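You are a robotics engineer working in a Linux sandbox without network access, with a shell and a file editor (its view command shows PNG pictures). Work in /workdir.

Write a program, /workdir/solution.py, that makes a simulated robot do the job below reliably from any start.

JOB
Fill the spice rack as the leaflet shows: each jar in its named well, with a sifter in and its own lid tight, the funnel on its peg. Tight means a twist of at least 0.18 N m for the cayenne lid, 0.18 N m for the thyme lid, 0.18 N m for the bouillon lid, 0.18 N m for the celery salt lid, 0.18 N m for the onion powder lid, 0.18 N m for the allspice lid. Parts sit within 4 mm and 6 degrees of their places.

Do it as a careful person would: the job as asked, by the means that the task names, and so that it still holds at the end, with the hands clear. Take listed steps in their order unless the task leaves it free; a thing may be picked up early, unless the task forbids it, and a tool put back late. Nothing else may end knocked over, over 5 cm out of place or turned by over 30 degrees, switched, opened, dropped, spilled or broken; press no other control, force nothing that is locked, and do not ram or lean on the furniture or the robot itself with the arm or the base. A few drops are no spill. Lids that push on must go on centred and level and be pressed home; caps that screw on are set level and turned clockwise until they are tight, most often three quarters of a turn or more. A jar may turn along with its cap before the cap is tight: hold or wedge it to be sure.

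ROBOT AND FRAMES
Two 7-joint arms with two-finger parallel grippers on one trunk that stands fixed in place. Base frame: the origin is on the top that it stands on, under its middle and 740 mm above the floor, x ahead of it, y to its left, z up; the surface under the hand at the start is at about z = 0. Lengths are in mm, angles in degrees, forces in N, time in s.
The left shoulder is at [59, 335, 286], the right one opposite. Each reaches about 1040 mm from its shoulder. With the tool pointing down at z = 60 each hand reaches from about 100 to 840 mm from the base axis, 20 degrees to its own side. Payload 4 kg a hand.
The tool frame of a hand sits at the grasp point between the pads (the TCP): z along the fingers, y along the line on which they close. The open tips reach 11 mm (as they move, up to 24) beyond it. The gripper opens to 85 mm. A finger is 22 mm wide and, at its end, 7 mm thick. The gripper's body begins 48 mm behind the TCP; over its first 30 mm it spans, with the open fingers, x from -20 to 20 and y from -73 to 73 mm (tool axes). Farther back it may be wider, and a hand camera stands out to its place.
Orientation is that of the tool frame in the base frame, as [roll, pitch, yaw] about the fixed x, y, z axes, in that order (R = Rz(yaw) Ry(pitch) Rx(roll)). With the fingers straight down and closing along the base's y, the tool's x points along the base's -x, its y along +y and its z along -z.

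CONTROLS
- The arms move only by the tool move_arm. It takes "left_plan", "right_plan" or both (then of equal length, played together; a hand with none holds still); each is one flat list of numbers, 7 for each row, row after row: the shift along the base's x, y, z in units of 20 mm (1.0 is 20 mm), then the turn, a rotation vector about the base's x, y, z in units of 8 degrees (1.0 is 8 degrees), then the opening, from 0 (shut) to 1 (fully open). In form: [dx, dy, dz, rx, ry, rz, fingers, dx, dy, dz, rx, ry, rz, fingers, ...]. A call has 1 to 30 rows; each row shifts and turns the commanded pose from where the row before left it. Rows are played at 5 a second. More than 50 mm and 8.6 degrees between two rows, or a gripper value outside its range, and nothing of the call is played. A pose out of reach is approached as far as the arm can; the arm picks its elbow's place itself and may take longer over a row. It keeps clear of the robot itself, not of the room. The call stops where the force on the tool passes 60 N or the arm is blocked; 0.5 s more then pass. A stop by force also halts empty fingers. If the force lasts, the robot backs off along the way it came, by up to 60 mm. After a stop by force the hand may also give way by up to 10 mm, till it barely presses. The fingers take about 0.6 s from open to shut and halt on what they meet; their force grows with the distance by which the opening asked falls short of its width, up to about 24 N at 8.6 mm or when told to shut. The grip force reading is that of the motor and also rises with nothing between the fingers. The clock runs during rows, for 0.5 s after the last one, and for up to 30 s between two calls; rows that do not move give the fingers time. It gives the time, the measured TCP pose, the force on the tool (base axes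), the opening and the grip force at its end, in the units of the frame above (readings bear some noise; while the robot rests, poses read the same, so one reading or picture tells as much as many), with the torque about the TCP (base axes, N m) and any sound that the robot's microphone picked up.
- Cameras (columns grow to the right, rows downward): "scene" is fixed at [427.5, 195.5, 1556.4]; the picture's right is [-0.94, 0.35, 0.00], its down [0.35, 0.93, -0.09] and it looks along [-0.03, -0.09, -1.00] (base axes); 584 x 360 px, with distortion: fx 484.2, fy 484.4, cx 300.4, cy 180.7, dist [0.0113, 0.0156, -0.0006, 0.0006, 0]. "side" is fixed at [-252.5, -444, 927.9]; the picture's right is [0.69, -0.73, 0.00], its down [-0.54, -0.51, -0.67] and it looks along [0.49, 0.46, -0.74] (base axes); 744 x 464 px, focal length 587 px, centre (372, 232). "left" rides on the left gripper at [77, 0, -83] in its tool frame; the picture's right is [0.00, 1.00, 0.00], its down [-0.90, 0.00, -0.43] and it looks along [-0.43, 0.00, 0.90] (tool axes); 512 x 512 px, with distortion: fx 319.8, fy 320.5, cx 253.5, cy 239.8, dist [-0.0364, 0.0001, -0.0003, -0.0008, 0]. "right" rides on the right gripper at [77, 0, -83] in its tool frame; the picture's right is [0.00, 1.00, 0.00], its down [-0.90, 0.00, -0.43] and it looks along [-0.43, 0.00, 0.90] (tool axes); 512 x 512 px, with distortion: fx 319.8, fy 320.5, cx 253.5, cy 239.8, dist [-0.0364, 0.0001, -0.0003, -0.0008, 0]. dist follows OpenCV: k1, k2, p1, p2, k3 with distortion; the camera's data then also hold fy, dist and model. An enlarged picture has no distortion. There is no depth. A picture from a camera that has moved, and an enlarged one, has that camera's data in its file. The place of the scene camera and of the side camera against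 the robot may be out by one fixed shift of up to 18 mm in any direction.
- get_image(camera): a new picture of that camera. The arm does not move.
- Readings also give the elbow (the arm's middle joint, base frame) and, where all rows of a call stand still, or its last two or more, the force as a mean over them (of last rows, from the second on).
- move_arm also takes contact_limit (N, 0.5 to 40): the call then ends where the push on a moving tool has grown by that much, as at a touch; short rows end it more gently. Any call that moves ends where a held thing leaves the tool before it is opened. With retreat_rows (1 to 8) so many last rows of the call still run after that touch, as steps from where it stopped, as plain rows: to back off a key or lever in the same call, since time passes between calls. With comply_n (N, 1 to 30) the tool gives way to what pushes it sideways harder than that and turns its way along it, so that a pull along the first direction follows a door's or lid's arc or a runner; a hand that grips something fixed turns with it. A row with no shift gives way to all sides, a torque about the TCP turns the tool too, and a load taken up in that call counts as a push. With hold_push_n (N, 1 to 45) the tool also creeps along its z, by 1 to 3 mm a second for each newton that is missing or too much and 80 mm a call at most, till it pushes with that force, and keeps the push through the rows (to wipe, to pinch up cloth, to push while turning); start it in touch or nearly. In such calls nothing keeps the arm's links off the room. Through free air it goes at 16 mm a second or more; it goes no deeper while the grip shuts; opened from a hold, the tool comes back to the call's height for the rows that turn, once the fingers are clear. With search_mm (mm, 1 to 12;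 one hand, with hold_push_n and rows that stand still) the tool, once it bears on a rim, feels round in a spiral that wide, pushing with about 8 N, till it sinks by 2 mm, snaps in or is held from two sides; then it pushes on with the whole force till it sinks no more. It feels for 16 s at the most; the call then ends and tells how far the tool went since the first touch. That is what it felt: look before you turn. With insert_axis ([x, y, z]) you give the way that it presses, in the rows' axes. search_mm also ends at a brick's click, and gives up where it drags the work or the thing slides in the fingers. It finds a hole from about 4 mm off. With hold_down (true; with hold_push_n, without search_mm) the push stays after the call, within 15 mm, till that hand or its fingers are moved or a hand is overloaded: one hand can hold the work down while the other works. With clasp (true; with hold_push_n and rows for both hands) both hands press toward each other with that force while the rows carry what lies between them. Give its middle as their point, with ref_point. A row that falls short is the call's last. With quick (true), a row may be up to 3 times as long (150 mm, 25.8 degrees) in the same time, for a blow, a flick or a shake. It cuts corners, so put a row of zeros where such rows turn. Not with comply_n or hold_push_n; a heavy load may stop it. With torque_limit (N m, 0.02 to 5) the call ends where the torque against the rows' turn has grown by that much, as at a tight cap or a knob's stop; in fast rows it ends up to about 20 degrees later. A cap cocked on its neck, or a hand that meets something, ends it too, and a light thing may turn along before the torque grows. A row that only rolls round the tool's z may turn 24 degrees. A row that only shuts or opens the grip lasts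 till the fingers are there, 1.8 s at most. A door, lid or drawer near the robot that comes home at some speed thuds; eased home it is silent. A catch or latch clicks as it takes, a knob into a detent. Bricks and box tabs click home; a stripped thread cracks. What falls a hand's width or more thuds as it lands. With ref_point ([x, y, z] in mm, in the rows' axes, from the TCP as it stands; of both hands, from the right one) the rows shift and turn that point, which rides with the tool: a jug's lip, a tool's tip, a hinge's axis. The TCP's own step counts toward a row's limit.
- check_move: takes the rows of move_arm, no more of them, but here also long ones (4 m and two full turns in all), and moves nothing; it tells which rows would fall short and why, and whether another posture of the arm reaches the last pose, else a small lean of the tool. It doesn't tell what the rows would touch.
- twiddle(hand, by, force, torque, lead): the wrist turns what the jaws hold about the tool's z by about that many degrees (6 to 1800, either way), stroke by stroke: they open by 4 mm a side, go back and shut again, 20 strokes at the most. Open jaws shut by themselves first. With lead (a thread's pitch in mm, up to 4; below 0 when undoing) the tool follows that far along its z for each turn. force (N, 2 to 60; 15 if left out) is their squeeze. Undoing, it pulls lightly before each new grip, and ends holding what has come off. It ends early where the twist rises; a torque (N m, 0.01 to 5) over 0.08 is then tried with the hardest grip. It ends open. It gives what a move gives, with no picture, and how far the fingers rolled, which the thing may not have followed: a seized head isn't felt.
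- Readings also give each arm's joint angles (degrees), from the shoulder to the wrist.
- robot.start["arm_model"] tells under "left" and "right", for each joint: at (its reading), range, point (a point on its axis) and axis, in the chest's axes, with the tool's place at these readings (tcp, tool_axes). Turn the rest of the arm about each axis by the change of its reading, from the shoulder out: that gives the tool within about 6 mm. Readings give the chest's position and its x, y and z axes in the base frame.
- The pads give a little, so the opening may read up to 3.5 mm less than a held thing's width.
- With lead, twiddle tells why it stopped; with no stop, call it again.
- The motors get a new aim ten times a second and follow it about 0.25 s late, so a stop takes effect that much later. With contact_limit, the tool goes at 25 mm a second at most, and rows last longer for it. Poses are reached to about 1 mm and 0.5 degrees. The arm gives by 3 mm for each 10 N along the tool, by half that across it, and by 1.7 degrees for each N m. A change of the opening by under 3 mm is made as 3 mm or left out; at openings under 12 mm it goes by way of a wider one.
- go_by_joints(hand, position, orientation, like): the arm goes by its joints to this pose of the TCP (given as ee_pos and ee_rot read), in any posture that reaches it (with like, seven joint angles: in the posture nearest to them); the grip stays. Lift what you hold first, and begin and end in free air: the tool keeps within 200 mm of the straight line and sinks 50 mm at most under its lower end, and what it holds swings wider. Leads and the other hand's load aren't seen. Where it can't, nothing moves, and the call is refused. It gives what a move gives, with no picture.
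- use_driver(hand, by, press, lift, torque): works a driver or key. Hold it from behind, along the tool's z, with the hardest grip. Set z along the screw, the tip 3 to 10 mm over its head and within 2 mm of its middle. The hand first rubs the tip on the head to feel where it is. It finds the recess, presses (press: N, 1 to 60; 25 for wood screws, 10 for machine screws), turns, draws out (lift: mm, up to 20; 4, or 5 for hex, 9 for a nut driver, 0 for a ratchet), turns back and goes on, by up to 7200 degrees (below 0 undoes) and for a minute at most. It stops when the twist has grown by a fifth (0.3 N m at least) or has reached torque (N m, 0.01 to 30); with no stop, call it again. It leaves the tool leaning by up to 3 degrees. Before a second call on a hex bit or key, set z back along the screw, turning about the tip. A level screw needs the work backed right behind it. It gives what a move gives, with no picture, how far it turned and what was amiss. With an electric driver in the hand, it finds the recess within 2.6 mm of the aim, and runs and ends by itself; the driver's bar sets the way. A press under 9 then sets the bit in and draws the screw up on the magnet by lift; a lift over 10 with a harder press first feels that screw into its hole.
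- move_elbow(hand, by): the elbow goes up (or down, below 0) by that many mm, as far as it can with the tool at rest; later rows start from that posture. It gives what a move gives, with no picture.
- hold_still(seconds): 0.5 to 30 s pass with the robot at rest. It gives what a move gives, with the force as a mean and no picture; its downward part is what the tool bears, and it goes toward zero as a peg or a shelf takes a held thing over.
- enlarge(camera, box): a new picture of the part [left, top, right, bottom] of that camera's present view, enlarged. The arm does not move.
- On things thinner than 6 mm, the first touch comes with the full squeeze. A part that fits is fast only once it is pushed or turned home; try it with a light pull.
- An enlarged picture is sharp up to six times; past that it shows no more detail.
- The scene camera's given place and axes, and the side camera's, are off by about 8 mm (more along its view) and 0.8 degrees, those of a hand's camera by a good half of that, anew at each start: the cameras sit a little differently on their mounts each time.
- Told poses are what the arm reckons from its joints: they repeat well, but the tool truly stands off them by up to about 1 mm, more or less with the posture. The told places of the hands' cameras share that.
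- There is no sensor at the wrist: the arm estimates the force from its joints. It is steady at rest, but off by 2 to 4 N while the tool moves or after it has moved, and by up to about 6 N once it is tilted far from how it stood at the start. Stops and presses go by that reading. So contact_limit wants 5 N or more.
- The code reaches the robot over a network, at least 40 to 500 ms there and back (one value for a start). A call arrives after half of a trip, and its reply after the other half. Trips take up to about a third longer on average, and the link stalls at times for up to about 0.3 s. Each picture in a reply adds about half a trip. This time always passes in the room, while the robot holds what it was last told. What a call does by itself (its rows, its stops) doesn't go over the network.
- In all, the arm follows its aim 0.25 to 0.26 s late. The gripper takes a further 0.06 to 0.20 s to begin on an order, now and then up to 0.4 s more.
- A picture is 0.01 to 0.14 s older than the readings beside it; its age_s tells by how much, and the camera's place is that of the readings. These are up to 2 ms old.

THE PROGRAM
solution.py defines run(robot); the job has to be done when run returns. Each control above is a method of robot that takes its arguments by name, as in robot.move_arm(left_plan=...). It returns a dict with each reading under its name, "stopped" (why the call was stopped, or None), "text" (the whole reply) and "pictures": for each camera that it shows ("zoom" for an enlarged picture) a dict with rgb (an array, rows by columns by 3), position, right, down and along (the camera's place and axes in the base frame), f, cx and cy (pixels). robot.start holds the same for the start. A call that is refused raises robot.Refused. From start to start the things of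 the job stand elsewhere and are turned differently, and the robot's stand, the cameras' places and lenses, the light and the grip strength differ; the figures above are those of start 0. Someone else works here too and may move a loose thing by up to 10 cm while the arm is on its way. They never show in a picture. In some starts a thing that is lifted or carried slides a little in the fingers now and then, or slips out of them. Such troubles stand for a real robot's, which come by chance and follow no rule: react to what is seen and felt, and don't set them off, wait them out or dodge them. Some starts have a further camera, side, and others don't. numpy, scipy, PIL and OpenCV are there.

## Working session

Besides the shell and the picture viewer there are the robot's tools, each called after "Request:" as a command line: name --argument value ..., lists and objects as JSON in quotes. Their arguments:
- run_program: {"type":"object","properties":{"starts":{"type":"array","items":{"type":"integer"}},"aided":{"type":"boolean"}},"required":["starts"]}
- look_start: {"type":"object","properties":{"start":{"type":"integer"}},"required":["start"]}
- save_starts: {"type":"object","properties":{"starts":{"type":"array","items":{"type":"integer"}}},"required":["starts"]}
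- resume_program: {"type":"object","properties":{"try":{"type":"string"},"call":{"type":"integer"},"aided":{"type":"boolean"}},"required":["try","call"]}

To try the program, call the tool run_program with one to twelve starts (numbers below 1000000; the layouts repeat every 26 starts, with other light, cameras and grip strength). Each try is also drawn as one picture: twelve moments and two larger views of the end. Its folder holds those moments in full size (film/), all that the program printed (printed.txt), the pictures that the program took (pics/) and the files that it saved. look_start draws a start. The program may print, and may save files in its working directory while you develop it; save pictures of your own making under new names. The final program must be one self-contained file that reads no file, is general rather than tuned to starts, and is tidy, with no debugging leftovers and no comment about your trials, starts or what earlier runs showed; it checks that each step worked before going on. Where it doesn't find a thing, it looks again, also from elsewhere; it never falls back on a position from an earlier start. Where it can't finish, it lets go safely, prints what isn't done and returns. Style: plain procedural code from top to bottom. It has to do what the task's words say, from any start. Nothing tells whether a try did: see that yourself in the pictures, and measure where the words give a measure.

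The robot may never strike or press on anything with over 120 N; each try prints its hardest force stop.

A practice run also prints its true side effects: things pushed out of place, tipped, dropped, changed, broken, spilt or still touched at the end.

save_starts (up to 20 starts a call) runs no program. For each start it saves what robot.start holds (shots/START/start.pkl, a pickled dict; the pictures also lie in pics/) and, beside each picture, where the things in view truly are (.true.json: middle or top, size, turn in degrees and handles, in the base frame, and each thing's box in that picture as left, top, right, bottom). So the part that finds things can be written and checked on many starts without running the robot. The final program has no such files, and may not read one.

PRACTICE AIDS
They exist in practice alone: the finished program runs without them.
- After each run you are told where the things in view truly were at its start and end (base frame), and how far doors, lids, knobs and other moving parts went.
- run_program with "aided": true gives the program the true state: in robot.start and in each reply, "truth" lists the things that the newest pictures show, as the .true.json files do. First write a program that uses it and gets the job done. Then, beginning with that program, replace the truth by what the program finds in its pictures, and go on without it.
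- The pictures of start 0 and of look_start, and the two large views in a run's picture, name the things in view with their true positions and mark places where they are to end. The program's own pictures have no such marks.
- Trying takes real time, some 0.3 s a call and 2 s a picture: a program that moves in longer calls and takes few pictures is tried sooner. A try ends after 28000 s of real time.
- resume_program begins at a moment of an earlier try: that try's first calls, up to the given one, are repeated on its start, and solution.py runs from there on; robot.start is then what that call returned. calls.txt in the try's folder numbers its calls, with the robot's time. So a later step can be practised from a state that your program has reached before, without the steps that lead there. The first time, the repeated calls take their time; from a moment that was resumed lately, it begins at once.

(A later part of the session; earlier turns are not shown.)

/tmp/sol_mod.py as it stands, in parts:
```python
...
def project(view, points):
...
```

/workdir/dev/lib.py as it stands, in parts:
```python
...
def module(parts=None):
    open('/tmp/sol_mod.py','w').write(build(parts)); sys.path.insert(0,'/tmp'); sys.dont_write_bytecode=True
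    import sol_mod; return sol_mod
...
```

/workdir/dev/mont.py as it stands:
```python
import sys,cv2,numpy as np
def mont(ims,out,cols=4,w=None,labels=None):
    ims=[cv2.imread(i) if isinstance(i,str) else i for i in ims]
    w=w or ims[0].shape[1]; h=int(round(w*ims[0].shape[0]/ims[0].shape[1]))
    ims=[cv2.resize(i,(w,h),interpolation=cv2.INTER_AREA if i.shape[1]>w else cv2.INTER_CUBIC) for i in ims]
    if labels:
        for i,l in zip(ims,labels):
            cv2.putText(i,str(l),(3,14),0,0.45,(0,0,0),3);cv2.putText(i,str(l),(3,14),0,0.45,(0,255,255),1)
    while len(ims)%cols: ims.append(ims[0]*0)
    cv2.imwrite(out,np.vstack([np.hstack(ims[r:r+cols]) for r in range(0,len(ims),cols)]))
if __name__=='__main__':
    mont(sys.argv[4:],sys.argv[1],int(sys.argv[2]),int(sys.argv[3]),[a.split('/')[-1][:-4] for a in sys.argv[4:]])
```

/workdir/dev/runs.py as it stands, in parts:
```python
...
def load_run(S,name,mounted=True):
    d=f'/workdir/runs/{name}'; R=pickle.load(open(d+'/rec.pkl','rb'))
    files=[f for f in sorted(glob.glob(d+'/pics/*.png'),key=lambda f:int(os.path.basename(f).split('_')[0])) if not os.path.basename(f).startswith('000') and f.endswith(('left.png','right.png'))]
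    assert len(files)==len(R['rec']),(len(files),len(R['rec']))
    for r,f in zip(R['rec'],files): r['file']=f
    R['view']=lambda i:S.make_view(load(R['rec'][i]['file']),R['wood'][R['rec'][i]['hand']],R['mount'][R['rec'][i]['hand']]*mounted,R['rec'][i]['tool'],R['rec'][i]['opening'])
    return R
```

View /workdir/runs/020_start25/film.png

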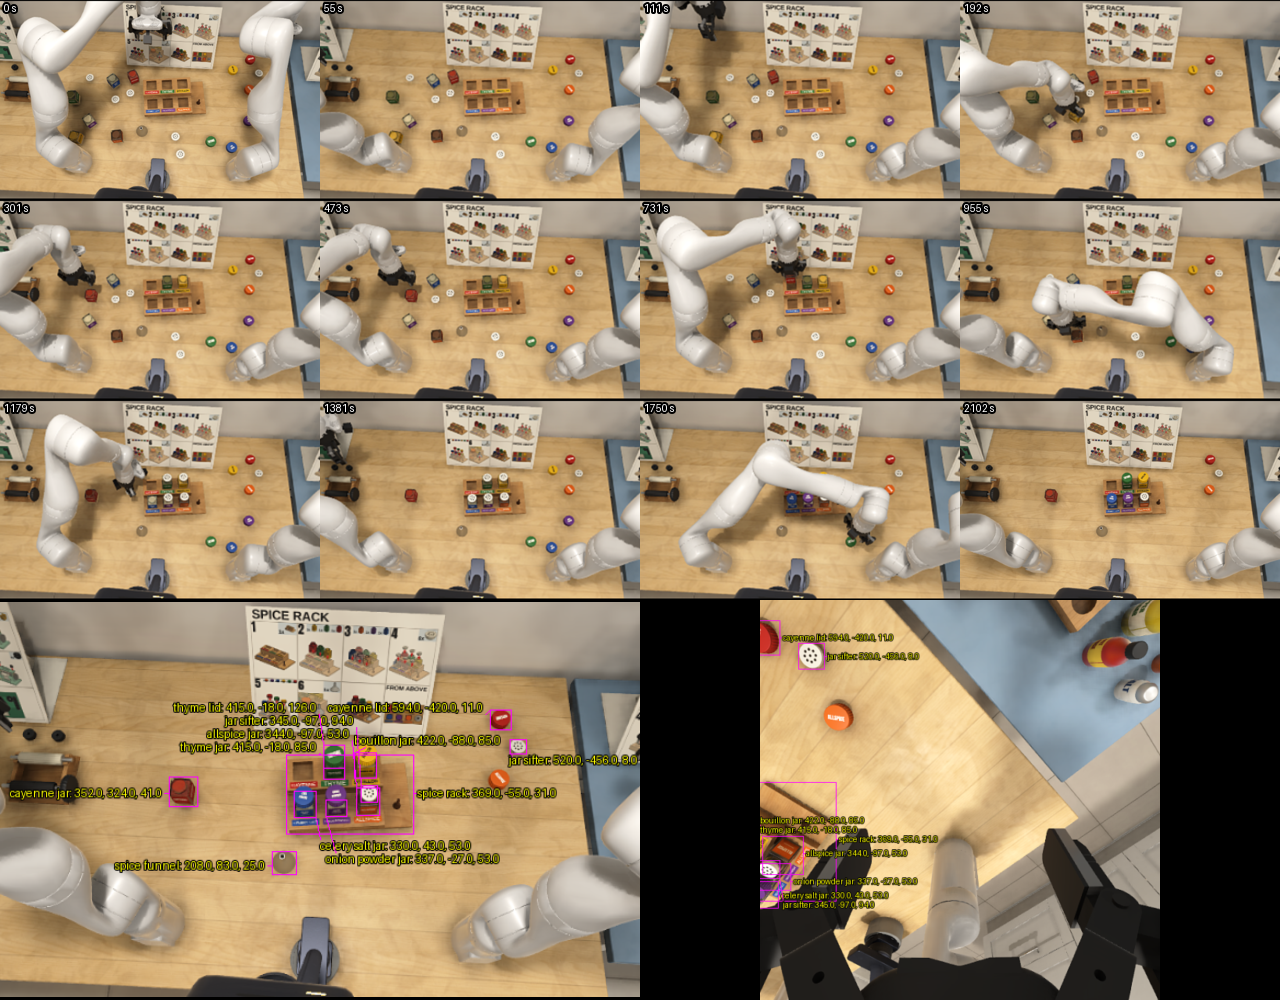

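```bash
cd /workdir; grep -v " pic " runs/020_start25/log.txt | awk '$1>940' | cut -c1-150 | grep -v "elbow" | head -130
```

```text
  943.8 FAILED jar cayenne
  943.8 take jar allspice right [171.2 184.6  72.1   9.    0. ]
  954.5 locate jar allspice [168.9 183.4  10. ] [-0.  -1.1  1. ] 0.93
  959.4 locate jar allspice [169.5 183.5  10.3] [0.5 0.1 0.3] 0.94
  969.1 held jar [-0.2 -0.7 -0.7] 0.08 0.98
  969.1 seat jar allspice [ 1.5 -0.3 -0.5  0.   0.  -0.3] 0.80
  976.2 insert jar [0. 0.] touch 0.79 gap 0.79 [   0.5   -0.4    0.8 -360.1    0. ] [ 0.4 -1.4  9.3]
  979.7 check jar allspice [ 0.4 -0.5  0.7  0.   0.  -0. ] 1.00
  979.7 done jar allspice
  979.7 take jar onion powder right [230.9 310.5  72.1  45.    0. ]
  985.1 locate jar onion powder [230.8 311.5  41.7] [-0.7  0.7 -3.3] 0.81
  989.9 locate jar onion powder [231.1 311.6  41.5] [ 0.3  0.  -0.2] 0.81
  999.4 held jar [ 2.2 -0.7 -0.7] -3.23 0.93
  999.4 seat jar onion powder [-0.  -0.  -0.   0.   0.   0.1] 0.75
 1006.5 insert jar [0. 0.] touch 1.17 gap 1.06 [   0.6    0.5    1.1 -360.     0.4] [ 1.  -3.1  6.7]
 1009.9 check jar onion powder [-0.2 -0.2  0.7  0.   0.   0.1] 0.98
 1009.9 done jar onion powder
 1009.9 take jar celery salt left [429.1 230.9  72.1 315.    0. ]
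 1024.5 locate jar celery salt [428.8 231.8  42.8] [ 0.9  0.3 -2.2] 0.88
 1029.2 locate jar celery salt [429.2 232.   42.5] [ 0.4  0.2 -0.2] 0.86
 1038.6 held jar [ 0.6 -1.5 -0.6] 0.15 0.93
 1038.6 seat jar celery salt [-1.4  0.5  0.5  0.   0.   0.2] 0.55
 1045.9 insert jar [0. 0.] touch 0.17 gap 0.17 [   0.7   -0.3    0.2 -360.    -0.1] [0.5 0.3 8.3]
 1049.3 check jar celery salt [ 0.5 -0.6  0.   0.   0.  -0.1] 0.98
 1049.3 done jar celery salt
 1049.3 take sifter bouillon left [187.  -66.5  32.1 285.    0. ]
 1053.4 locate sifter None [186.9 -66.3  16.5] [ 0. -0.  0.] 1.00
 1058.0 locate sifter None [186.8 -66.1  16.1] [-0.1  0.2 -0.3] 1.00
 1069.1 held sifter [ 0.1 -0.6  0.1] -0.23 1.00
 1069.1 seat sifter bouillon [-0.6 -0.6  0.1  0.   0.   0. ] 0.94
 1075.5 insert sifter [0. 0.] touch -0.85 gap -1.04 [   0.2   -0.6   -1.  -360.     0.3] [-3.7  5.4 24.4]
 1078.8 check sifter bouillon [ 0.6 -0.1 -1.1  0.   0.   1. ] 1.00
 1078.8 done sifter bouillon
 1078.8 take sifter thyme left [454.3 352.2  32.1   0.    0. ]
 1082.9 locate sifter None [454.8 353.2  33.7] [-0.  0. -0.] 1.00
 1087.3 locate sifter None [454.5 353.1  33.4] [-0.3 -0.1 -0.3] 1.00
 1096.7 held sifter [ 0.2 -0.2  0.1] -0.34 1.00
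 1096.7 seat sifter thyme [ 1.2 -0.7 -0.3  0.   0.   0. ] 0.76
 1104.0 insert sifter [0. 0.] touch -0.18 gap -0.38 [   0.1   -0.5   -0.4 -360.1   -0.3] [-5.4  6.6 26. ]
 1107.3 check sifter thyme [-0.7 -0.6 -1.   0.   0.  32.9] 1.00
 1107.3 done sifter thyme
 1107.3 take sifter allspice left [110.4 -90.4  32.1 266.9   0. ]
 1111.8 locate sifter None [110.4 -90.2  42. ] [ 0.  0. -0.] 1.00
 1116.1 locate sifter None [110.4 -90.3  41.8] [-0.1 -0.1 -0.1] 1.00
 1126.8 held sifter [-1.  -1.4 -0.1] -0.19 1.00
 1126.8 seat sifter allspice [-0.9 -0.4 -0.3  0.   0.   0. ] 0.96
 1133.3 insert sifter [0. 0.] touch 0.33 gap 0.03 [   0.3   -0.6    0.  -360.2   -0. ] [-2.7  6.3 24.5]
 1136.7 check sifter allspice [ 0.6 -0.9 -1.   0.   0.  -0. ] 1.00
 1136.7 done sifter allspice
 1136.7 take sifter onion powder left [349.1 217.2  32.1 330.    0. ]
 1140.2 locate sifter None [348.8 217.8  25.4] [-0. -0. -0.] 1.00
 1144.9 locate sifter None [348.9 217.8  25.6] [0.1 0.  0.2] 1.00
 1154.1 held sifter [-0.5 -1.2 -0.1] -0.03 1.00
 1154.1 seat sifter onion powder [-0.5 -0.2 -0.3  0.   0.   0. ] 0.98
 1160.7 insert sifter [0. 0.] touch -0.51 gap -0.41 [  -0.1   -0.5   -0.4 -360.1    0.2] [-2.   4.1 24.3]
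 1164.0 check sifter onion powder [ 0.2 -0.9 -1.   0.   0.  10.9] 1.00
 1164.0 done sifter onion powder
 1164.0 take sifter celery salt left [384.  152.2  32.1 300.    0. ]
 1167.8 locate sifter None [383.7 151.9  34.7] [ 0. -0. -0.] 1.00
 1172.2 locate sifter None [383.8 151.9  34.4] [ 0.1  0.  -0.3] 1.00
 1181.6 held sifter [-0.  -1.   0.1] -0.13 0.96
 1181.6 seat sifter celery salt [ 0.3 -0.8 -0.5  0.   0.   0. ] 0.98
 1188.0 insert sifter [0. 0.] touch -0.36 gap -0.45 [   0.2   -0.5   -0.5 -360.     0. ] [-1.6  4.3 23.4]
 1191.7 check sifter celery salt [ 0.  -0.5 -0.8  0.   0.   4.2] 1.00
 1191.7 done sifter celery salt
 1191.7 take lid allspice right [ 429.9 -406.1   32.5  345.     0. ]
 1203.5 locate lid allspice [ 431.  -406.7    0. ] [ 1.1 -0.6  0. ] 0.28
 1205.8 lose lid allspice [ 429.9 -406.1]
 1216.6 take lid allspice right [ 431.2 -406.2   32.5  345.     0. ]
 1222.9 locate lid allspice [ 430.6 -406.6    0. ] [-0.5 -0.3  0. ] 0.44
 1225.1 lose lid allspice [ 431.2 -406.2]
 1454.3 FAILED lid allspice
 1454.3 take lid onion powder right [ 284.5 -394.9   31.8  345.   -15. ]
 1464.9 locate lid onion powder [ 279.2 -393.3    0. ] [0. 0. 0.] 1.00
 1469.5 locate lid onion powder [ 278.7 -393.6    0. ] [-0.5 -0.3  0. ] 1.00
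 1488.7 take lid onion powder right [ 349.8 -396.8   32.5  345.2    0. ]
 1490.2 locate lid onion powder [ 348.9 -395.9    0. ] [ 0. -0.  0.] 0.93
 1494.4 locate lid onion powder [ 349.1 -396.2    0. ] [ 0.2 -0.3  0. ] 0.98
 1503.8 held lid [-1.   0.  -0.7] 1.13 0.97
 1503.8 seat lid onion powder [ 1.5 -1.7 -0.1  0.   0.   0. ] 1.00
 1510.9 insert lid [0. 0.] touch 0.68 gap 0.58 [   0.3    0.4    0.6 -360.3    0.4] [ 0.7 -1.5 10.3]
 1557.8 twiddle 449.00 the twist at the wrist rose to the torque asked for [ -0.4   0.7  -9.1 -42.9  -1.3]
 1559.3 check lid onion powder [ 0.1  1.2  0.4  0.   0.  -0. ] 0.98
 1559.3 done lid onion powder
 1559.3 take lid celery salt right [ 166.8 -311.5   28.6    0.   -35. ]
 1563.6 locate lid celery salt [ 153.3 -311.     0. ] [-0. -0.  0.] 0.96
 1568.2 locate lid celery salt [ 154.2 -311.3    0. ] [ 0.8 -0.3  0. ] 0.98
 1587.6 take lid celery salt right [ 350.5 -336.7   32.5    0.     0. ]
 1589.5 locate lid celery salt [ 348.9 -337.1    0. ] [-0.  0.  0.] 0.85
 1594.1 locate lid celery salt [ 349.4 -337.2    0. ] [ 0.5 -0.1  0. ] 0.98
 1604.1 held lid [-0.6  0.   0.1] 0.05 0.97
 1604.1 seat lid celery salt [ 2.  -1.9 -0.1  0.   0.   0. ] 1.00
 1611.8 insert lid [0. 0.] touch 0.01 gap -0.09 [   0.2    0.6   -0.1 -360.     0.2] [-0.7 -1.1 10.5]
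 1658.3 twiddle 455.00 the twist at the wrist rose to the torque asked for [  0.1   1.3  -9.  -43.2  -0.8]
 1659.7 check lid celery salt [-0.2  1.1  0.5  0.   0.  -0. ] 0.85
 1659.7 done lid celery salt
 1659.7 take lid bouillon right [ 532.1 -333.4   32.5    0.     0. ]
 1663.5 locate lid bouillon [ 531.3 -333.1    0. ] [ 0. -0.  0.] 0.96
 1667.8 locate lid bouillon [ 531.7 -333.3    0. ] [ 0.5 -0.2  0. ] 0.98
 1677.9 held lid [-0.4  0.   0. ] 0.10 0.94
 1677.9 seat lid bouillon [ 1.8 -1.2 -0.1  0.   0.   0. ] 1.00
 1684.6 insert lid [0. 0.] touch -0.26 gap -0.26 [   0.3    0.3   -0.3 -359.6    0.4] [-0.8  0.   9.4]
 1732.2 twiddle 459.00 the twist at the wrist rose to the torque asked for [  0.4   0.4 -10.5 -43.3  -1.4]
 1733.6 check lid bouillon [-0.4  0.8  1.9  0.   0.  -0. ] 0.76
 1733.6 done lid bouillon
 1733.6 take lid thyme left [ 174.9 -222.2   32.5  315.     0. ]
 1750.3 locate lid thyme [ 172.4 -222.2    0. ] [-0. -0.  0.] 0.98
 1755.8 locate lid thyme [ 172.3 -222.3    0. ] [-0.1 -0.1  0. ] 1.00
 1765.8 held lid [ 1.1  0.4 -0.3] 0.82 0.94
 1765.8 seat lid thyme [ 1.4 -1.4 -0.1  0.   0.   0. ] 1.00
 1772.5 insert lid [0. 0.] touch 0.13 gap 0.03 [   0.5    0.2    0.  -360.2    0.1] [-0.5  3.1  9.7]
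 1808.6 twiddle 452.00 the twist at the wrist rose to the torque asked for [  0.    0.9  -8.8 136.3  -0.9]
 1810.2 check lid thyme [-0.7  1.3 -0.1  0.   0.  -0. ] 0.98
 1810.2 done lid thyme
 1810.2 take funnel None left [206.2  83.   60.5 300.    0. ]
 1817.6 locate funnel None [206.8  84.2   0. ] [-0. -0.  0.] 0.71
 1822.2 locate funnel None [207.   83.9   0. ] [ 0.3 -0.4  0. ] 0.46
 1824.1 lose funnel None [206.8  84.2]
 1825.4 take funnel None left [206.9  83.9  60.5 300.    0. ]
 1829.0 locate funnel None [206.8  84.2   0. ] [-0.1  0.3  0. ] 0.69
 1833.8 locate funnel None [206.5  84.4   0. ] [-0.3  0.2  0. ] 0.54
 1835.8 lose funnel None [206.8  84.2]
 2097.9 FAILED funnel None
```

```bash
cd /workdir; grep -v " pic " runs/020_start0/log.txt | awk '$1>130' | cut -c1-150 | grep -v "elbow" | grep -v -E "take|check|done" | awk '$1<700' | head -120; cat dev/runs.py dev/t2.py dev/lib.py
```

```text
  148.3 locate jar bouillon [376.5 350.3  29. ] [-0.3  0.6  2. ] 1.01
  152.4 locate jar bouillon [376.8 350.5  28.8] [ 0.3  0.2 -0.2] 1.00
  159.9 held jar [ 0.1  1.4 -0.6] 0.27 0.95
  159.9 seat jar bouillon [ 0.6 -0.1  0.1  0.   0.   0. ] 0.69
  166.2 insert jar [0. 0.] touch 0.59 gap 0.39 [   0.2    0.4    0.4 -360.3    0. ] [-3.5  3.7 10.8]
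  171.5 locate jar thyme [223.3  26.7  74. ] [-1.4  0.   2. ] 0.91
  175.8 locate jar thyme [223.2  26.4  73.7] [-0.1 -0.3 -0.3] 0.89
  184.0 held jar [-0.2 -0.7 -0.5] 0.16 0.81
  184.0 seat jar thyme [-0.4  0.2 -0.2  0.   0.   0. ] 0.69
  188.0 insert jar [0. 0.] touch 17.20 gap 17.20 [  -0.3    0.7   17.2 -360.1    0.1] [-0.6  3.5 -0.1]
  190.9 held jar [ 0.4 -0.4 -0.4] 0.24 0.81
  190.9 seat jar thyme [ 0.3 -0.1 -0.1  0.   0.   0. ] 0.70
  194.9 insert jar [0. 0.] touch 18.13 gap 18.13 [   0.8    0.1   18.1 -360.    -0.2] [-1.   1.8 -1. ]
  197.2 held jar [ 0.3 -0.3 -0.5] 0.02 0.79
  197.2 seat jar thyme [-0.1  0.  -0.2  0.   0.   0. ] 0.69
  200.4 insert jar [1.2 0. ] touch 19.45 gap 19.45 [   0.1   -0.6   19.4 -360.1   -0. ] [-1.2  1.7  0.9]
  202.9 insert jar [0.4 1.1] touch 17.16 gap 17.16 [  -0.     0.3   17.1 -360.1   -0.1] [-0.9  3.4 -1.4]
  205.1 insert jar [-1.   0.7] touch 18.14 gap 18.14 [   0.3    0.7   18.1 -360.    -0. ] [ 1.3  0.9 -0.1]
  207.3 insert jar [-1.  -0.7] touch 19.56 gap 19.56 [  -0.3   -0.6   19.5 -359.6   -0.1] [-1.7  1.2  0.3]
  209.6 insert jar [ 0.4 -1.1] touch 19.44 gap 19.44 [  -0.3   -0.    19.4 -360.1   -0.3] [-1.6  1.9  1.4]
  211.7 held jar [-0.2  0.5 -0.1] 0.11 0.79
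  211.7 seat jar thyme [-0.  -0.1 -0.1  0.   0.  -0. ] 0.68
  215.1 insert jar [2.3 0. ] touch 18.44 gap 18.44 [  -0.     0.4   18.4 -360.1    0.2] [-1.   1.2 -0.7]
  220.4 insert jar [1.6 1.6] touch 1.32 gap 1.22 [  -0.1   -0.1    1.2 -360.1   -0.1] [-4.3  3.9  9.9]
  226.1 locate jar cayenne [501.1 465.1  11. ] [-0.9  0.6  2. ] 0.93
  230.2 locate jar cayenne [501.8 461.8  11.7] [ 0.8 -3.3  0.7] 0.98
  239.9 held jar [ 1.1  0.7 -0.8] 0.10 0.98
  239.9 seat jar cayenne [-0.1  0.4 -0.1  0.   0.  -0. ] 0.72
  246.2 insert jar [0. 0.] touch 0.85 gap 0.85 [   0.    -0.8    0.8 -360.3    0. ] [-3.2  2.5  7.8]
  254.5 locate jar allspice [597.4 351.7  26.8] [-0.8 -1.6 -0.2] 0.89
  259.3 locate jar allspice [597.2 351.7  26.7] [-0.2 -0.  -0. ] 0.80
  270.3 held jar [-0.6  0.5 -0.6] 0.13 0.95
  270.3 seat jar allspice [ 0.2 -0.2  0.1  0.   0.   0.1] 0.71
  276.7 insert jar [0. 0.] touch 0.59 gap 0.39 [   0.1   -0.5    0.4 -360.2    0.1] [-2.9  2.2  9.2]
  283.2 locate jar onion powder [426.8 469.   74.3] [-0.8  0.   2.3] 0.94
  288.1 locate jar onion powder [426.9 468.9  74.2] [ 0.  -0.1 -0.1] 0.88
  297.5 held jar [-0.2 -0.  -0.5] 0.35 1.00
  297.5 seat jar onion powder [-0.1  0.   0.3  0.   0.  -0. ] 0.71
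  303.8 insert jar [0. 0.] touch 0.41 gap 0.21 [   0.2    0.3    0.2 -360.1   -0. ] [-1.8  3.3  7.5]
  309.7 locate jar celery salt [283.4 345.2  41.5] [ 0.1  0.2 -3.5] 0.96
  314.3 locate jar celery salt [283.6 345.   41.8] [ 0.2 -0.2  0.3] 0.96
  328.7 locate jar celery salt [346.9 356.2   0.3] [ 1.3 -0.4  0.3] 0.90
  333.0 locate jar celery salt [346.4 356.3   0.3] [-0.5  0.1  0. ] 0.86
  342.3 held jar [-0.2  1.5 -0.6] 0.21 0.98
  342.3 seat jar celery salt [-0.4 -0.1  0.3  0.   0.  -0.1] 0.68
  348.7 insert jar [0. 0.] touch 0.55 gap 0.45 [   0.3   -0.1    0.4 -359.9    0.1] [-6.   4.5  9.3]
  356.1 locate sifter None [ 309.2 -155.9   40.6] [0. 0. 0.] 0.88
  360.2 locate sifter None [ 309.4 -155.9   40.3] [ 0.1  0.1 -0.3] 1.00
  368.3 STOP move_arm [array([186. , 149.4, 178.7, -48.5,   0.2])] stopped in row 11 (left hand): the held thing left the tool; the commanded pose is 
  368.3 sound heard: thud
  368.3 NO TRAVEL left [364.6 161.7 208.8 350.3   0.2] at [186.  149.4 178.7 -48.5   0.2] [ 53.2  -0.9  -1.4 134.9  -0.2  45.9  -6. ]
  368.3 slipped sifter [186.  149.4 178.7 -48.5   0.2] 0.0
  378.1 locate sifter None [352.9 527.7   5.6] [-0.  0.  0.] 0.78
  382.1 locate sifter None [353.  527.6   5.6] [ 0.  -0.1 -0. ] 1.00
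  390.4 held sifter [0.1 0.7 0.1] -0.46 1.00
  390.4 seat sifter bouillon [0.  0.  0.1 0.  0.  0. ] 0.88
  396.8 insert sifter [0. 0.] touch -0.59 gap -2.08 [   0.7   -0.4   -2.1 -359.9    0.3] [-4.6  3.5 24.9]
  405.3 locate sifter None [163.   75.9   0. ] [-0.4 -2.8  0. ] 0.38
  406.8 lose sifter None [163.4  78.7]
  426.8 locate sifter None [161.9  73.8   0. ] [-1.5 -3.9  0. ] 0.40
  428.3 lose sifter None [163.4  77.6]
  504.5 locate sifter None [441.7 -90.1  30.4] [0. 0. 0.] 0.97
  509.7 locate sifter None [441.7 -90.2  30.5] [-0.  -0.   0.1] 1.00
  518.0 held sifter [-1.5  1.2 -0.1] 0.14 1.00
  518.0 seat sifter thyme [ 0.2 -0.8  0.1  0.   0.   0. ] 1.00
  523.7 insert sifter [0. 0.] touch -0.47 gap -2.47 [   0.7   -0.    -2.5 -360.2    0.2] [-6.   5.4 26. ]
  537.5 locate sifter None [ 294.2 -286.2   25.1] [-0.   0.   0.1] 1.00
  541.7 locate sifter None [ 294.2 -286.1   25.1] [-0.1  0.2  0. ] 1.00
  550.4 held sifter [ 0.1  1.5 -0.1] -0.31 1.00
  550.4 seat sifter cayenne [-1.1  0.   0.   0.   0.   0. ] 0.94
  556.1 insert sifter [0. 0.] touch -0.28 gap -1.88 [   0.5   -0.5   -1.9 -360.2    0.3] [-4.1  8.  25.3]
  575.3 locate sifter None [242.3 194.3  40.7] [-0. -0.  0.] 1.00
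  579.3 locate sifter None [242.6 194.8  40.2] [ 0.3  0.5 -0.4] 1.00
  589.2 held sifter [-1.2  0.  -0.1] 0.04 1.00
  589.2 seat sifter allspice [0.7 1.  0.1 0.  0.  0. ] 0.90
  594.7 insert sifter [0. 0.] touch -0.70 gap -2.61 [   0.8    1.1   -2.6 -360.2    0.5] [-5.3 -5.1 23.5]
  612.7 locate sifter None [163.3 404.5  13.3] [-0. -0.  0.] 1.00
  617.4 locate sifter None [163.4 404.5  13.4] [ 0.1 -0.   0.2] 1.00
  634.6 locate sifter None [316.7 446.8  13.4] [-0. -0. -0.] 0.85
  638.7 locate sifter None [317.2 446.9  13.4] [ 0.5  0.1 -0. ] 1.00
  647.4 STOP move_arm [array([429.9,  80.2, 176.7,  -9.7,  -0.7])] stopped in row 12 (left hand): the held thing left the tool; the commanded pose is 
  647.4 slipped sifter [429.9  80.2 176.7  -9.7  -0.7] 6.1
from lib import *
import os
def load_run(S,name,mounted=True):
    d=f'/workdir/runs/{name}'; R=pickle.load(open(d+'/rec.pkl','rb'))
    files=[f for f in sorted(glob.glob(d+'/pics/*.png'),key=lambda f:int(os.path.basename(f).split('_')[0])) if not os.path.basename(f).startswith('000') and f.endswith(('left.png','right.png'))]
    assert len(files)==len(R['rec']),(len(files),len(R['rec']))
    for r,f in zip(R['rec'],files): r['file']=f
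    R['view']=lambda i:S.make_view(load(R['rec'][i]['file']),R['wood'][R['rec'][i]['hand']],R['mount'][R['rec'][i]['hand']]*mounted,R['rec'][i]['tool'],R['rec'][i]['opening'])
    return R
from runs import *
from mont import mont
S=module([1,2,3]);np.set_printoptions(precision=2,suppress=True,linewidth=200)
from sol_mod import *
R=load_run(S,'018_start25');rack=R['rack']
ims=[]
def show(v,shape,pose,label):
    c=project(v,posed(shape[:,0],pose));m=(c.max(0)+c.min(0))/2;k=max(np.ptp(c,axis=0).max()*.62,50);sc=400/(2*k)
    M=np.array([[sc,0,200-sc*m[0]],[0,sc,200-sc*m[1]]])
    im=cv2.warpAffine(np.clip(v['rgb'],0,255).astype(np.uint8)[:,:,::-1].copy(),M,(400,400),flags=cv2.INTER_CUBIC)
    for p in (c-m)*sc+200: cv2.circle(im,tuple(int(round(x*8)) for x in p),10,(255,255,0),-1,cv2.LINE_AA,3)
    cv2.putText(im,label,(3,14),0,.5,(255,0,0),1);ims.append(im)
def shape_of(v,kind,pose):
    c=camera_from(v,pose)
    return {'jar':lambda:jar_outline(c),'lid':lambda:lid_outline(c,'red'),'sifter':lambda:np.vstack([holes_outline(),sifter_outline(c)]),'funnel':funnel_outline}[kind]()
def view(r,n,w):
    pic=load(f'/workdir/runs/{r}_start25/pics/{n}_right.png');p,A=tool_of(pic);p=p+A@[.3,-.6,-.7]
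    return make_view(pic,R['wood']['right'],R['mount']['right'],(p,A),w),p,A
for r,n,kind,w,dz in (('011','017','jar',44,72.1),('011','019','jar',44,72.1),('011','023','jar',44,72.1),('011','026','jar',44,72.1),('012','043','sifter',37,31.4),('012','047','sifter',37,31.4),('012','051','sifter',37,31.4),('013','084','lid',45,30.4),('013','089','lid',45,30.4),('017','117','funnel',13,60.8),('017','121','funnel',13,60.8)):
    v,p,A=view(r,n,w);az=bearing(A[:,1])+90
    pose=np.array([*(p+A@[0,0,dz]),0,0,az])
    q,sc=measure(v,kind,'cayenne',pose,(4,4,1,0,3,0),3)
    print(r,n,kind,(q[:3]-p)@A-[0,0,dz],q[3:]-pose[3:],round(sc,2));show(v,shape_of(v,kind,q),q,n)
seat=np.array([*placed((-102,48,44),rack),0,0,rack[2]]);print(seat)
for r,n,kind,w,z in (('012','030','jar',85,0),('012','051','jar',37,0),('013','065','sifter',48,74.5),('013','075','sifter',85,74.5),('013','089','jar',45,0),('017','097','lid',85,71.5)):
    v,p,A=view(r,n,w)
    q,sc=measure(v,kind,'cayenne',seat+[0,0,z,0,0,0],(3,3,1,0,0,1),3);print(r,n,kind,q-seat-[0,0,z,0,0,0],round(sc,2));show(v,shape_of(v,kind,q),q,n)
for r,n,w in (('011','023',44),('017','107',85),('017','121',13)):
    v,p,A=view(r,n,w);sh=np.vstack([rack_outline(),peg_outline()])
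    q,sc=fit_outline(v,sh,standing(rack),(3,3,1,0,0,1),3);print(r,n,'rack',q-standing(rack),round(sc,2));show(v,sh,q,n)
mont(ims,'../v/a.png',5,320)
import sys,glob,json,pickle,types
def build(parts=None):
    return ''.join(open(f).read() for f in sorted(glob.glob('/workdir/src/[0-9]_*.py')) if parts is None or int(f.split('/')[-1][0]) in parts)
def module(parts=None):
    open('/tmp/sol_mod.py','w').write(build(parts)); sys.path.insert(0,'/tmp'); sys.dont_write_bytecode=True
    import sol_mod; return sol_mod
import numpy as np, cv2
CAM_R=np.array([[0,1,0],[-.9035,0,-.4286],[-.4286,0,.9035]]).T
def tool_of(pic):
    A=np.array([pic['right'],pic['down'],pic['along']]).T; R=A@CAM_R.T
    return np.array(pic['position'])-R@[77,0,-83],R
def load(path):
    d=json.load(open(path[:-4]+'.json')); d['rgb']=cv2.imread(path)[:,:,::-1].copy(); return d
def draw(S,view,items,scale=1):
    im=np.clip(view['rgb'],0,255).astype(np.uint8)[:,:,::-1].copy()
    im=cv2.resize(im,None,fx=scale,fy=scale,interpolation=cv2.INTER_CUBIC)
    for score,kind,spice,pose in items:
        pose=S.standing(pose) if len(pose)==3 else pose; c=S.camera_from(view,pose)
        sh={'jar':lambda:S.jar_outline(c),'lid':lambda:S.lid_outline(c,'red'),'sifter':lambda:S.sifter_outline(c),'funnel':S.funnel_outline,'rack':S.rack_outline}[kind]()
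        uv=(S.project(view,S.posed(sh[:,0],pose))+.5)*scale-.5
        for p in uv: cv2.circle(im,tuple(int(round(x*8)) for x in p),int(4*scale**.5),(255,255,0),-1,cv2.LINE_AA,3)
        cv2.putText(im,f'{kind[0]}{(spice or "")[:3]}{score:.2f}',tuple(int(x) for x in uv.min(0)),0,.4,(255,0,0),1)
    return im
```

View /workdir/runs/020_start0/film.png

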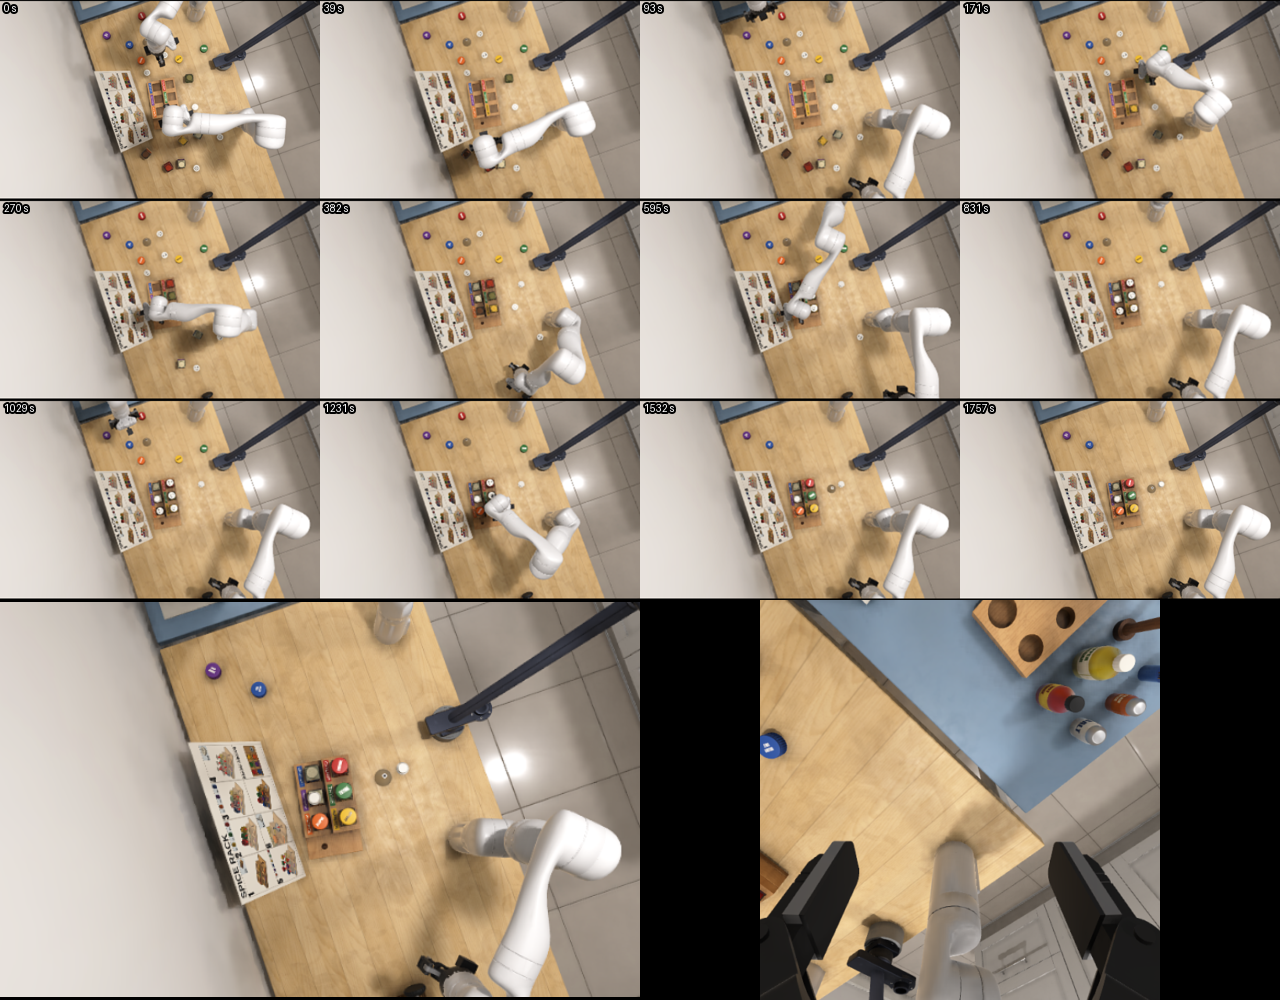

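```bash
cd /workdir; grep -n -E "pic" runs/020_start0/log.txt | awk -F: '{print $2}' | awk '$1>355 && $1<430 || $1>630 && $1<680' | head -50 | tr '\n' ';'; echo; grep -n "" runs/020_start0/calls.txt | sed -n '1,3p'; awk 'NR>1' runs/020_start0/calls.txt | grep -E "\b3(5[5-9]|6[0-9])\.[0-9]" | cut -c1-220; cat dev/mont.py
```

```text
  356.1 pic 51 left pick_up;  360.2 pic 52 left pick_up;  369.6 pic 53 left views_from;  378.1 pic 54 left pick_up;  382.1 pic 55 left pick_up;  390.4 pic 56 left take_aim;  399.6 pic 57 left put_in;  405.3 pic 58 left pick_up;  408.1 pic 59 left views_from;  413.4 pic 60 left views_from;  418.1 pic 61 left views_from;  422.8 pic 62 left views_from;  426.8 pic 63 left pick_up;  429.6 pic 64 left views_from;  634.6 pic 88 left pick_up;  638.7 pic 89 left pick_up;  649.3 pic 90 left views_from;  654.8 pic 91 left views_from;  660.5 pic 92 left views_from;  668.1 pic 93 left views_from;  674.1 pic 94 left views_from;
1:1 1.8 s move_arm
2:2 4.8 s go_by_joints
3:3 7.4 s move_arm
185 356.1 s go_by_joints
186 356.3 s get_image
187 360.2 s move_arm
188 360.3 s get_image
189 362.9 s move_arm
190 364.5 s move_arm
191 365.5 s move_arm
192 368.3 s move_arm
193 369.6 s move_arm
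194 369.7 s get_image
import sys,cv2,numpy as np
def mont(ims,out,cols=4,w=None,labels=None):
    ims=[cv2.imread(i) if isinstance(i,str) else i for i in ims]
    w=w or ims[0].shape[1]; h=int(round(w*ims[0].shape[0]/ims[0].shape[1]))
    ims=[cv2.resize(i,(w,h),interpolation=cv2.INTER_AREA if i.shape[1]>w else cv2.INTER_CUBIC) for i in ims]
    if labels:
        for i,l in zip(ims,labels):
            cv2.putText(i,str(l),(3,14),0,0.45,(0,0,0),3);cv2.putText(i,str(l),(3,14),0,0.45,(0,255,255),1)
    while len(ims)%cols: ims.append(ims[0]*0)
    cv2.imwrite(out,np.vstack([np.hstack(ims[r:r+cols]) for r in range(0,len(ims),cols)]))
if __name__=='__main__':
    mont(sys.argv[4:],sys.argv[1],int(sys.argv[2]),int(sys.argv[3]),[a.split('/')[-1][:-4] for a in sys.argv[4:]])
```

```bash
cd /workdir; cat > dev/pv.py <<'E'
# pv.py run cols width i j k ... : montage of recorded pictures (i or run:i, optional @x,y,z,half for a crop round a point)
from runs import *
from mont import mont
S=module([1,2,3]); from sol_mod import *
runs={}; ims=[]; labels=[]
for a in sys.argv[4:]:
    a,_,crop=a.partition('@'); name=sys.argv[1]
    if ':' in a: name,a=a.split(':')
    R=runs.setdefault(name,None) or load_run(S,name); runs[name]=R; r=R['rec'][int(a)]
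    im=cv2.imread(r['file'])
    if crop:
        c=[float(x) for x in crop.split(',')]; v=R['view'](int(a)); m=project(v,c[:3]); k=c[3]*v['focal'][0]/np.linalg.norm(v['place']-c[:3]); sc=256/k
        im=cv2.warpAffine(im,np.array([[sc,0,256-sc*m[0]],[0,sc,256-sc*m[1]]]),(512,512),flags=cv2.INTER_CUBIC)
    ims.append(im); labels.append(f"{name[-2:]}:{a} {r['tag']} {r['t']:.0f}")
mont(ims,'/workdir/v/a.png',int(sys.argv[2]),int(sys.argv[3]),labels)
E
cd dev; python3 pv.py 020_start0 4 380 52 53 58@163,76,8,50 59@163,76,8,50 61@163,76,8,50 90 90@430,80,80,110 91@430,80,80,110
```

```text
(no output)
```

View /workdir/v/a.png

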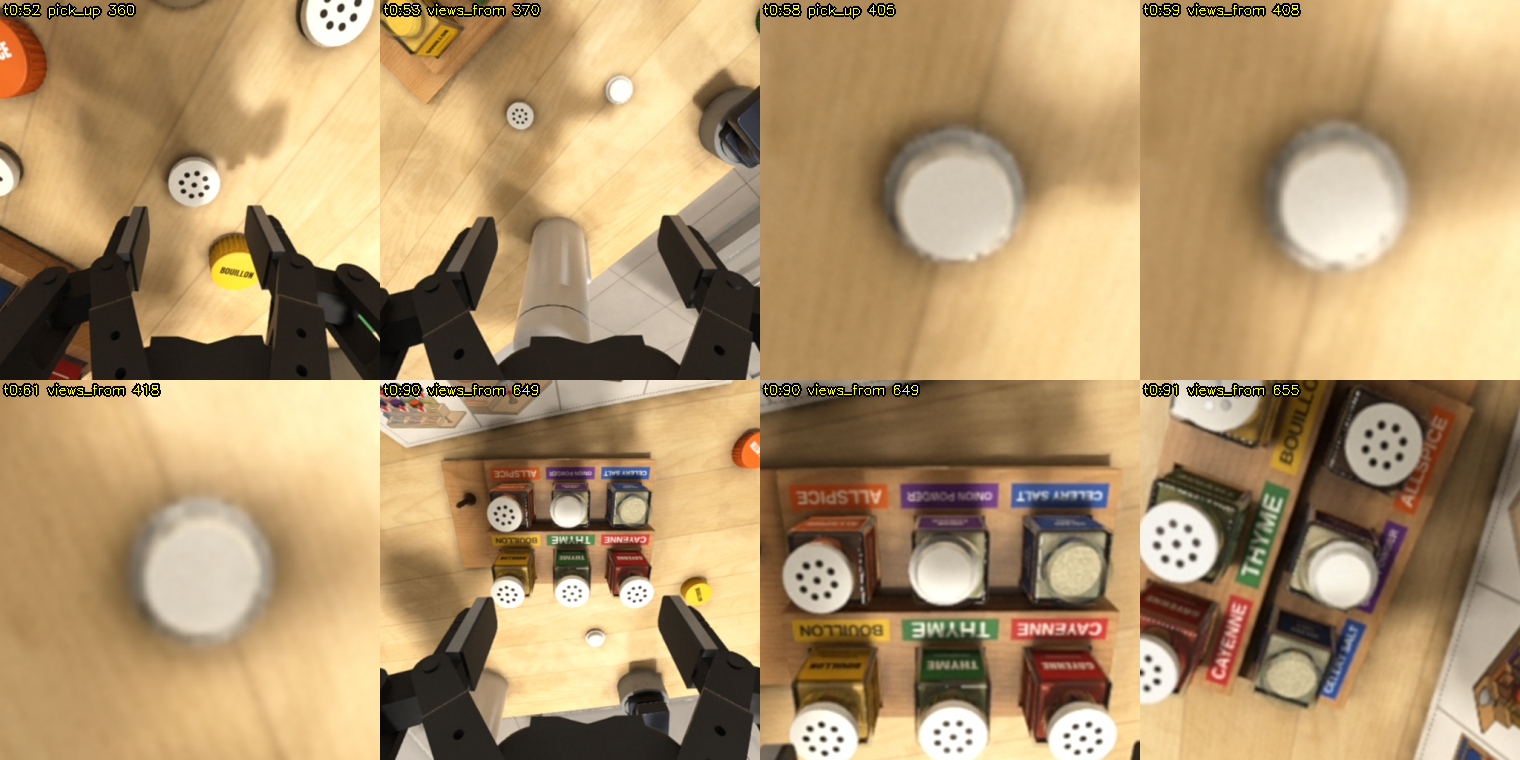

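```bash
cd /workdir; grep -v " pic " runs/020_start0/log.txt | awk '$1>1090' | cut -c1-130 | grep -v -E "elbow|done|locate lid"; echo; grep -v " pic " runs/020_start2/log.txt | cut -c1-130 | grep -E "held|insert|twiddle|funnel|STOP|sound|NO" | grep -v "held jar" | head -60; grep "seat jar" runs/020_start2/log.txt | head -8
```

```text
 1092.8 FAILED sifter celery salt
 1092.8 take lid allspice left [ 451.3 -169.4   32.5  315.     0. ]
 1118.9 held lid [-0.7  0.  -0.2] 0.08 0.69
 1118.9 seat lid allspice [ 1.2  0.7 -0.1  0.   0.   0. ] 1.00
 1124.8 insert lid [0. 0.] touch 0.27 gap 0.27 [  -0.8    0.1    0.3 -360.2    0.2] [-3.7  1.2  9.5]
 1169.7 twiddle 461.00 the twist at the wrist rose to the torque asked for [   0.9   -0.5   -8.7 -112.9    0.3]
 1171.0 check lid allspice [-0.7 -0.7  0.6  0.   0.  -0. ] 0.78
 1171.0 take lid bouillon left [ 237.5 -105.    32.5  285.     0. ]
 1189.3 held lid [-2.1  0.3 -0.1] 0.07 0.94
 1189.3 seat lid bouillon [ 0.7 -1.1 -0.1  0.   0.   0. ] 1.00
 1195.5 insert lid [0. 0.] touch 0.18 gap 0.07 [   0.4   -0.3    0.1 -360.     0.1] [0.5 2.3 9.9]
 1231.5 twiddle 448.00 the twist at the wrist rose to the torque asked for [ -0.2   0.3  -8.1 123.6  -0.6]
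 1232.7 check lid bouillon [ 0.7  1.1 -3.   0.   0.   0. ] 0.80
 1232.7 take lid thyme left [  76.3 -115.9   32.5  270.     0. ]
 1253.1 held lid [-1.7  0.7  0. ] -0.29 1.00
 1253.1 seat lid thyme [ 1.3 -0.9 -0.1  0.   0.   0. ] 1.00
 1258.9 insert lid [0. 0.] touch -0.03 gap -0.13 [  -0.4   -0.    -0.1 -359.7   -0.1] [-1.2  2.2 10.2]
 1294.9 twiddle 448.00 the twist at the wrist rose to the torque asked for [ -0.6  -0.2  -7.4 124.7   0.2]
 1296.2 check lid thyme [-0.9  0.9  0.1  0.   0.  -0. ] 0.87
 1296.2 take lid cayenne right [ 361.6 -423.4   32.5  345.     0. ]
 1320.8 held lid [ 0.3  0.7 -0.4] 0.66 1.00
 1320.8 seat lid cayenne [-0.5  1.1 -0.2  0.   0.   0. ] 1.00
 1326.7 insert lid [0. 0.] touch 0.29 gap 0.30 [   0.7    0.6    0.3 -360.3    0.4] [-2.1 -0.3 10.5]
 1373.6 twiddle 476.00 the twist at the wrist rose to the torque asked for [  0.5  -0.5  -8.2 -57.9  -1.5]
 1374.9 check lid cayenne [ 0.8  0.4  0.4  0.   0.  -0. ] 0.87
 1374.9 take funnel None right [ 384.2 -267.9   60.5   15.     0. ]
 1378.0 locate funnel None [ 383.8 -266.9    0. ] [-0.  0.  0.] 0.90
 1381.9 locate funnel None [ 383.1 -266.8    0. ] [-0.8  0.   0. ] 0.69
 1392.2 held funnel [ 0.7 -0.3  0.1] 1.53 0.74
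 1392.2 seat funnel None [ 0.  0. -0.  0.  0.  0.] 0.36
 1405.7 held funnel [ 0.5 -0.3 -0.3] -0.24 0.74
 1405.7 seat funnel None [0. 0. 0. 0. 0. 0.] 0.32
 1419.2 held funnel [-0.4 -0.6  0.4] 0.44 0.76
 1419.2 seat funnel None [ 0.   0.  -0.1  0.   0.   0. ] 0.29
 1433.0 held funnel [-0.1  0.6 -0. ] -0.23 0.77
 1433.0 seat funnel None [ 0.   0.  -0.1  0.   0.   0. ] 0.32
 1460.2 take funnel None left [224.9  87.2  60.5 300.1   0. ]
 1476.5 locate funnel None [224.4  85.4   0. ] [-0.  0.  0.] 0.79
 1480.8 locate funnel None [224.1  85.8   0. ] [-0.3  0.3  0. ] 0.56
 1482.1 lose funnel None [224.4  85.4]
 1493.9 take funnel None left [224.2  85.   60.5 300.    0. ]
 1497.6 locate funnel None [224.2  85.2   0. ] [0. 0. 0.] 0.69
 1502.1 locate funnel None [224.1  86.    0. ] [-0.   0.7  0. ] 0.44
 1503.4 lose funnel None [224.2  85.2]
 1752.6 FAILED funnel None

  106.3     funnel None [ 193.7 -253.3    0. ]
  163.4 insert jar [0. 0.] touch 0.99 gap 0.89 [   0.3   -0.     0.9 -359.9   -0.2] [-1.2  0.7  8.8]
  192.1 insert jar [0. 0.] touch 0.71 gap 0.72 [   0.5   -0.1    0.7 -360.     0. ] [-1.  -0.5  7.4]
  226.1 insert jar [1.2 0. ] touch 15.89 gap 15.89 [  -0.4    0.2   15.9 -359.9   -0.1] [ 0.2 -0.5 -0.7]
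  231.1 insert jar [0.4 1.1] touch 0.69 gap 0.69 [   0.6   -0.6    0.7 -359.8   -0.1] [-0.7 -0.5  7.7]
  274.6 insert jar [0. 0.] touch 1.40 gap 1.40 [   1.1   -0.1    1.4 -359.6   -0. ] [1.1 1.7 9.2]
  299.7 insert jar [0. 0.] touch 0.77 gap 0.77 [  -0.2   -0.2    0.8 -360.2   -0. ] [-0.6  0.3  8. ]
  867.6 held sifter [-0.1  0.   0.1] -0.31 1.00
  873.1 insert sifter [0. 0.] touch -0.52 gap -0.62 [   0.5   -0.2   -0.6 -360.2    0. ] [-4.4  4.2 25.7]
  891.3 held sifter [-0.1 -0.2  0.2] -0.13 1.00
  896.7 insert sifter [0. 0.] touch -0.65 gap -0.65 [   0.6   -0.6   -0.7 -360.2    0.1] [-5.4  3.7 24.5]
  916.6 held sifter [-0.  -0.8  0.2] -0.23 1.00
  922.0 insert sifter [0. 0.] touch -0.55 gap -0.75 [   0.7   -0.3   -0.7 -359.7    0.2] [-5.9  0.4 26.1]
  953.5 held sifter [-0.2 -0.2  0. ] -0.08 1.00
  959.1 insert sifter [0. 0.] touch -0.46 gap -0.76 [  -0.1    1.4   -0.8 -359.8    0.4] [-3.7 -5.8 25.1]
  975.6 held sifter [-0.1 -0.6  0.1] -0.11 1.00
  981.1 insert sifter [0. 0.] touch -0.42 gap -0.73 [   0.6    1.    -0.7 -360.1    0.1] [-3.8 -5.  23.6]
  999.0 held lid [ 0.2 -0.3 -0.1] 0.22 0.97
 1004.6 insert lid [0. 0.] touch 0.31 gap 0.21 [  -0.3    0.4    0.2 -359.9    0.2] [-0.9 -0.5 10.6]
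 1050.0 twiddle 439.00 the twist at the wrist rose to the torque asked for [  0.2   0.1  -7.6 -46.1  -0.7]
 1064.4 held lid [ 0.6 -0.6 -0.3] 0.59 1.00
 1070.0 insert lid [0. 0.] touch 0.57 gap 0.47 [   0.4    0.6    0.5 -359.8    0.6] [ 1.  -1.2 10.9]
 1115.4 twiddle 455.00 the twist at the wrist rose to the torque asked for [  0.2   0.5  -9.8 -45.3  -1.2]
 1156.5 held lid [ 0.6 -1.5 -0.1] 0.40 1.00
 1162.1 insert lid [0. 0.] touch 0.60 gap 0.60 [  -0.8    1.     0.6 -359.8   -0. ] [-0.8  0.9  9.5]
 1207.4 twiddle 455.00 the twist at the wrist rose to the torque asked for [ -0.8   1.1 -10.1 -43.9  -0.8]
 1226.1 held lid [ 0.5 -1.  -0. ] 0.22 0.91
 1231.8 insert lid [0. 0.] touch 0.41 gap 0.42 [   0.1    0.7    0.4 -360.3    0.3] [-0.8 -1.9  9.7]
 1277.1 twiddle 435.00 the twist at the wrist rose to the torque asked for [ -0.3   1.5  -9.  -45.2  -0.5]
 1295.4 held lid [ 0.6  0.2 -0.2] -0.04 0.80
 1301.8 insert lid [0. 0.] touch 0.43 gap 0.44 [  -0.     0.7    0.4 -359.9    0.1] [-0.5  0.1 10.1]
 1347.2 twiddle 451.00 the twist at the wrist rose to the torque asked for [ -0.5   0.6  -9.1 -46.7  -0.4]
 1348.4 take funnel None left [ 194.2 -253.    60.5  300.     0. ]
 1367.3 locate funnel None [ 195.  -253.5    0. ] [ 0.8 -0.4  0. ] 0.52
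 1368.8 lose funnel None [ 194.2 -253. ]
 1372.8 take funnel None left [ 194.2 -252.8   60.5  300.     0. ]
 1377.6 locate funnel None [ 195.2 -253.     0. ] [ 0.9 -0.3  0. ] 0.50
 1379.9 lose funnel None [ 194.2 -252.8]
 1595.5 FAILED funnel None
  157.2 seat jar bouillon [-0.   0.1 -0.1  0.   0.  -0.1] 0.74
  185.2 seat jar thyme [-0.1 -0.2 -0.   0.   0.  -0.2] 0.65
  208.4 seat jar cayenne [0.  0.  0.3 0.  0.  0. ] 0.39
  215.4 seat jar cayenne [0.  0.  0.3 0.  0.  0. ] 0.43
  222.2 seat jar cayenne [ 0.3 -0.4  0.4  0.   0.  -0. ] 0.46
  268.6 seat jar allspice [-0.8  0.4 -0.8  0.   0.  -0.1] 0.82
  293.6 seat jar onion powder [ 0.5 -0.2 -0.   0.   0.   0.1] 0.77
  335.5 seat jar celery salt [0.  0.  0.1 0.  0.  0. ] 0.28
```

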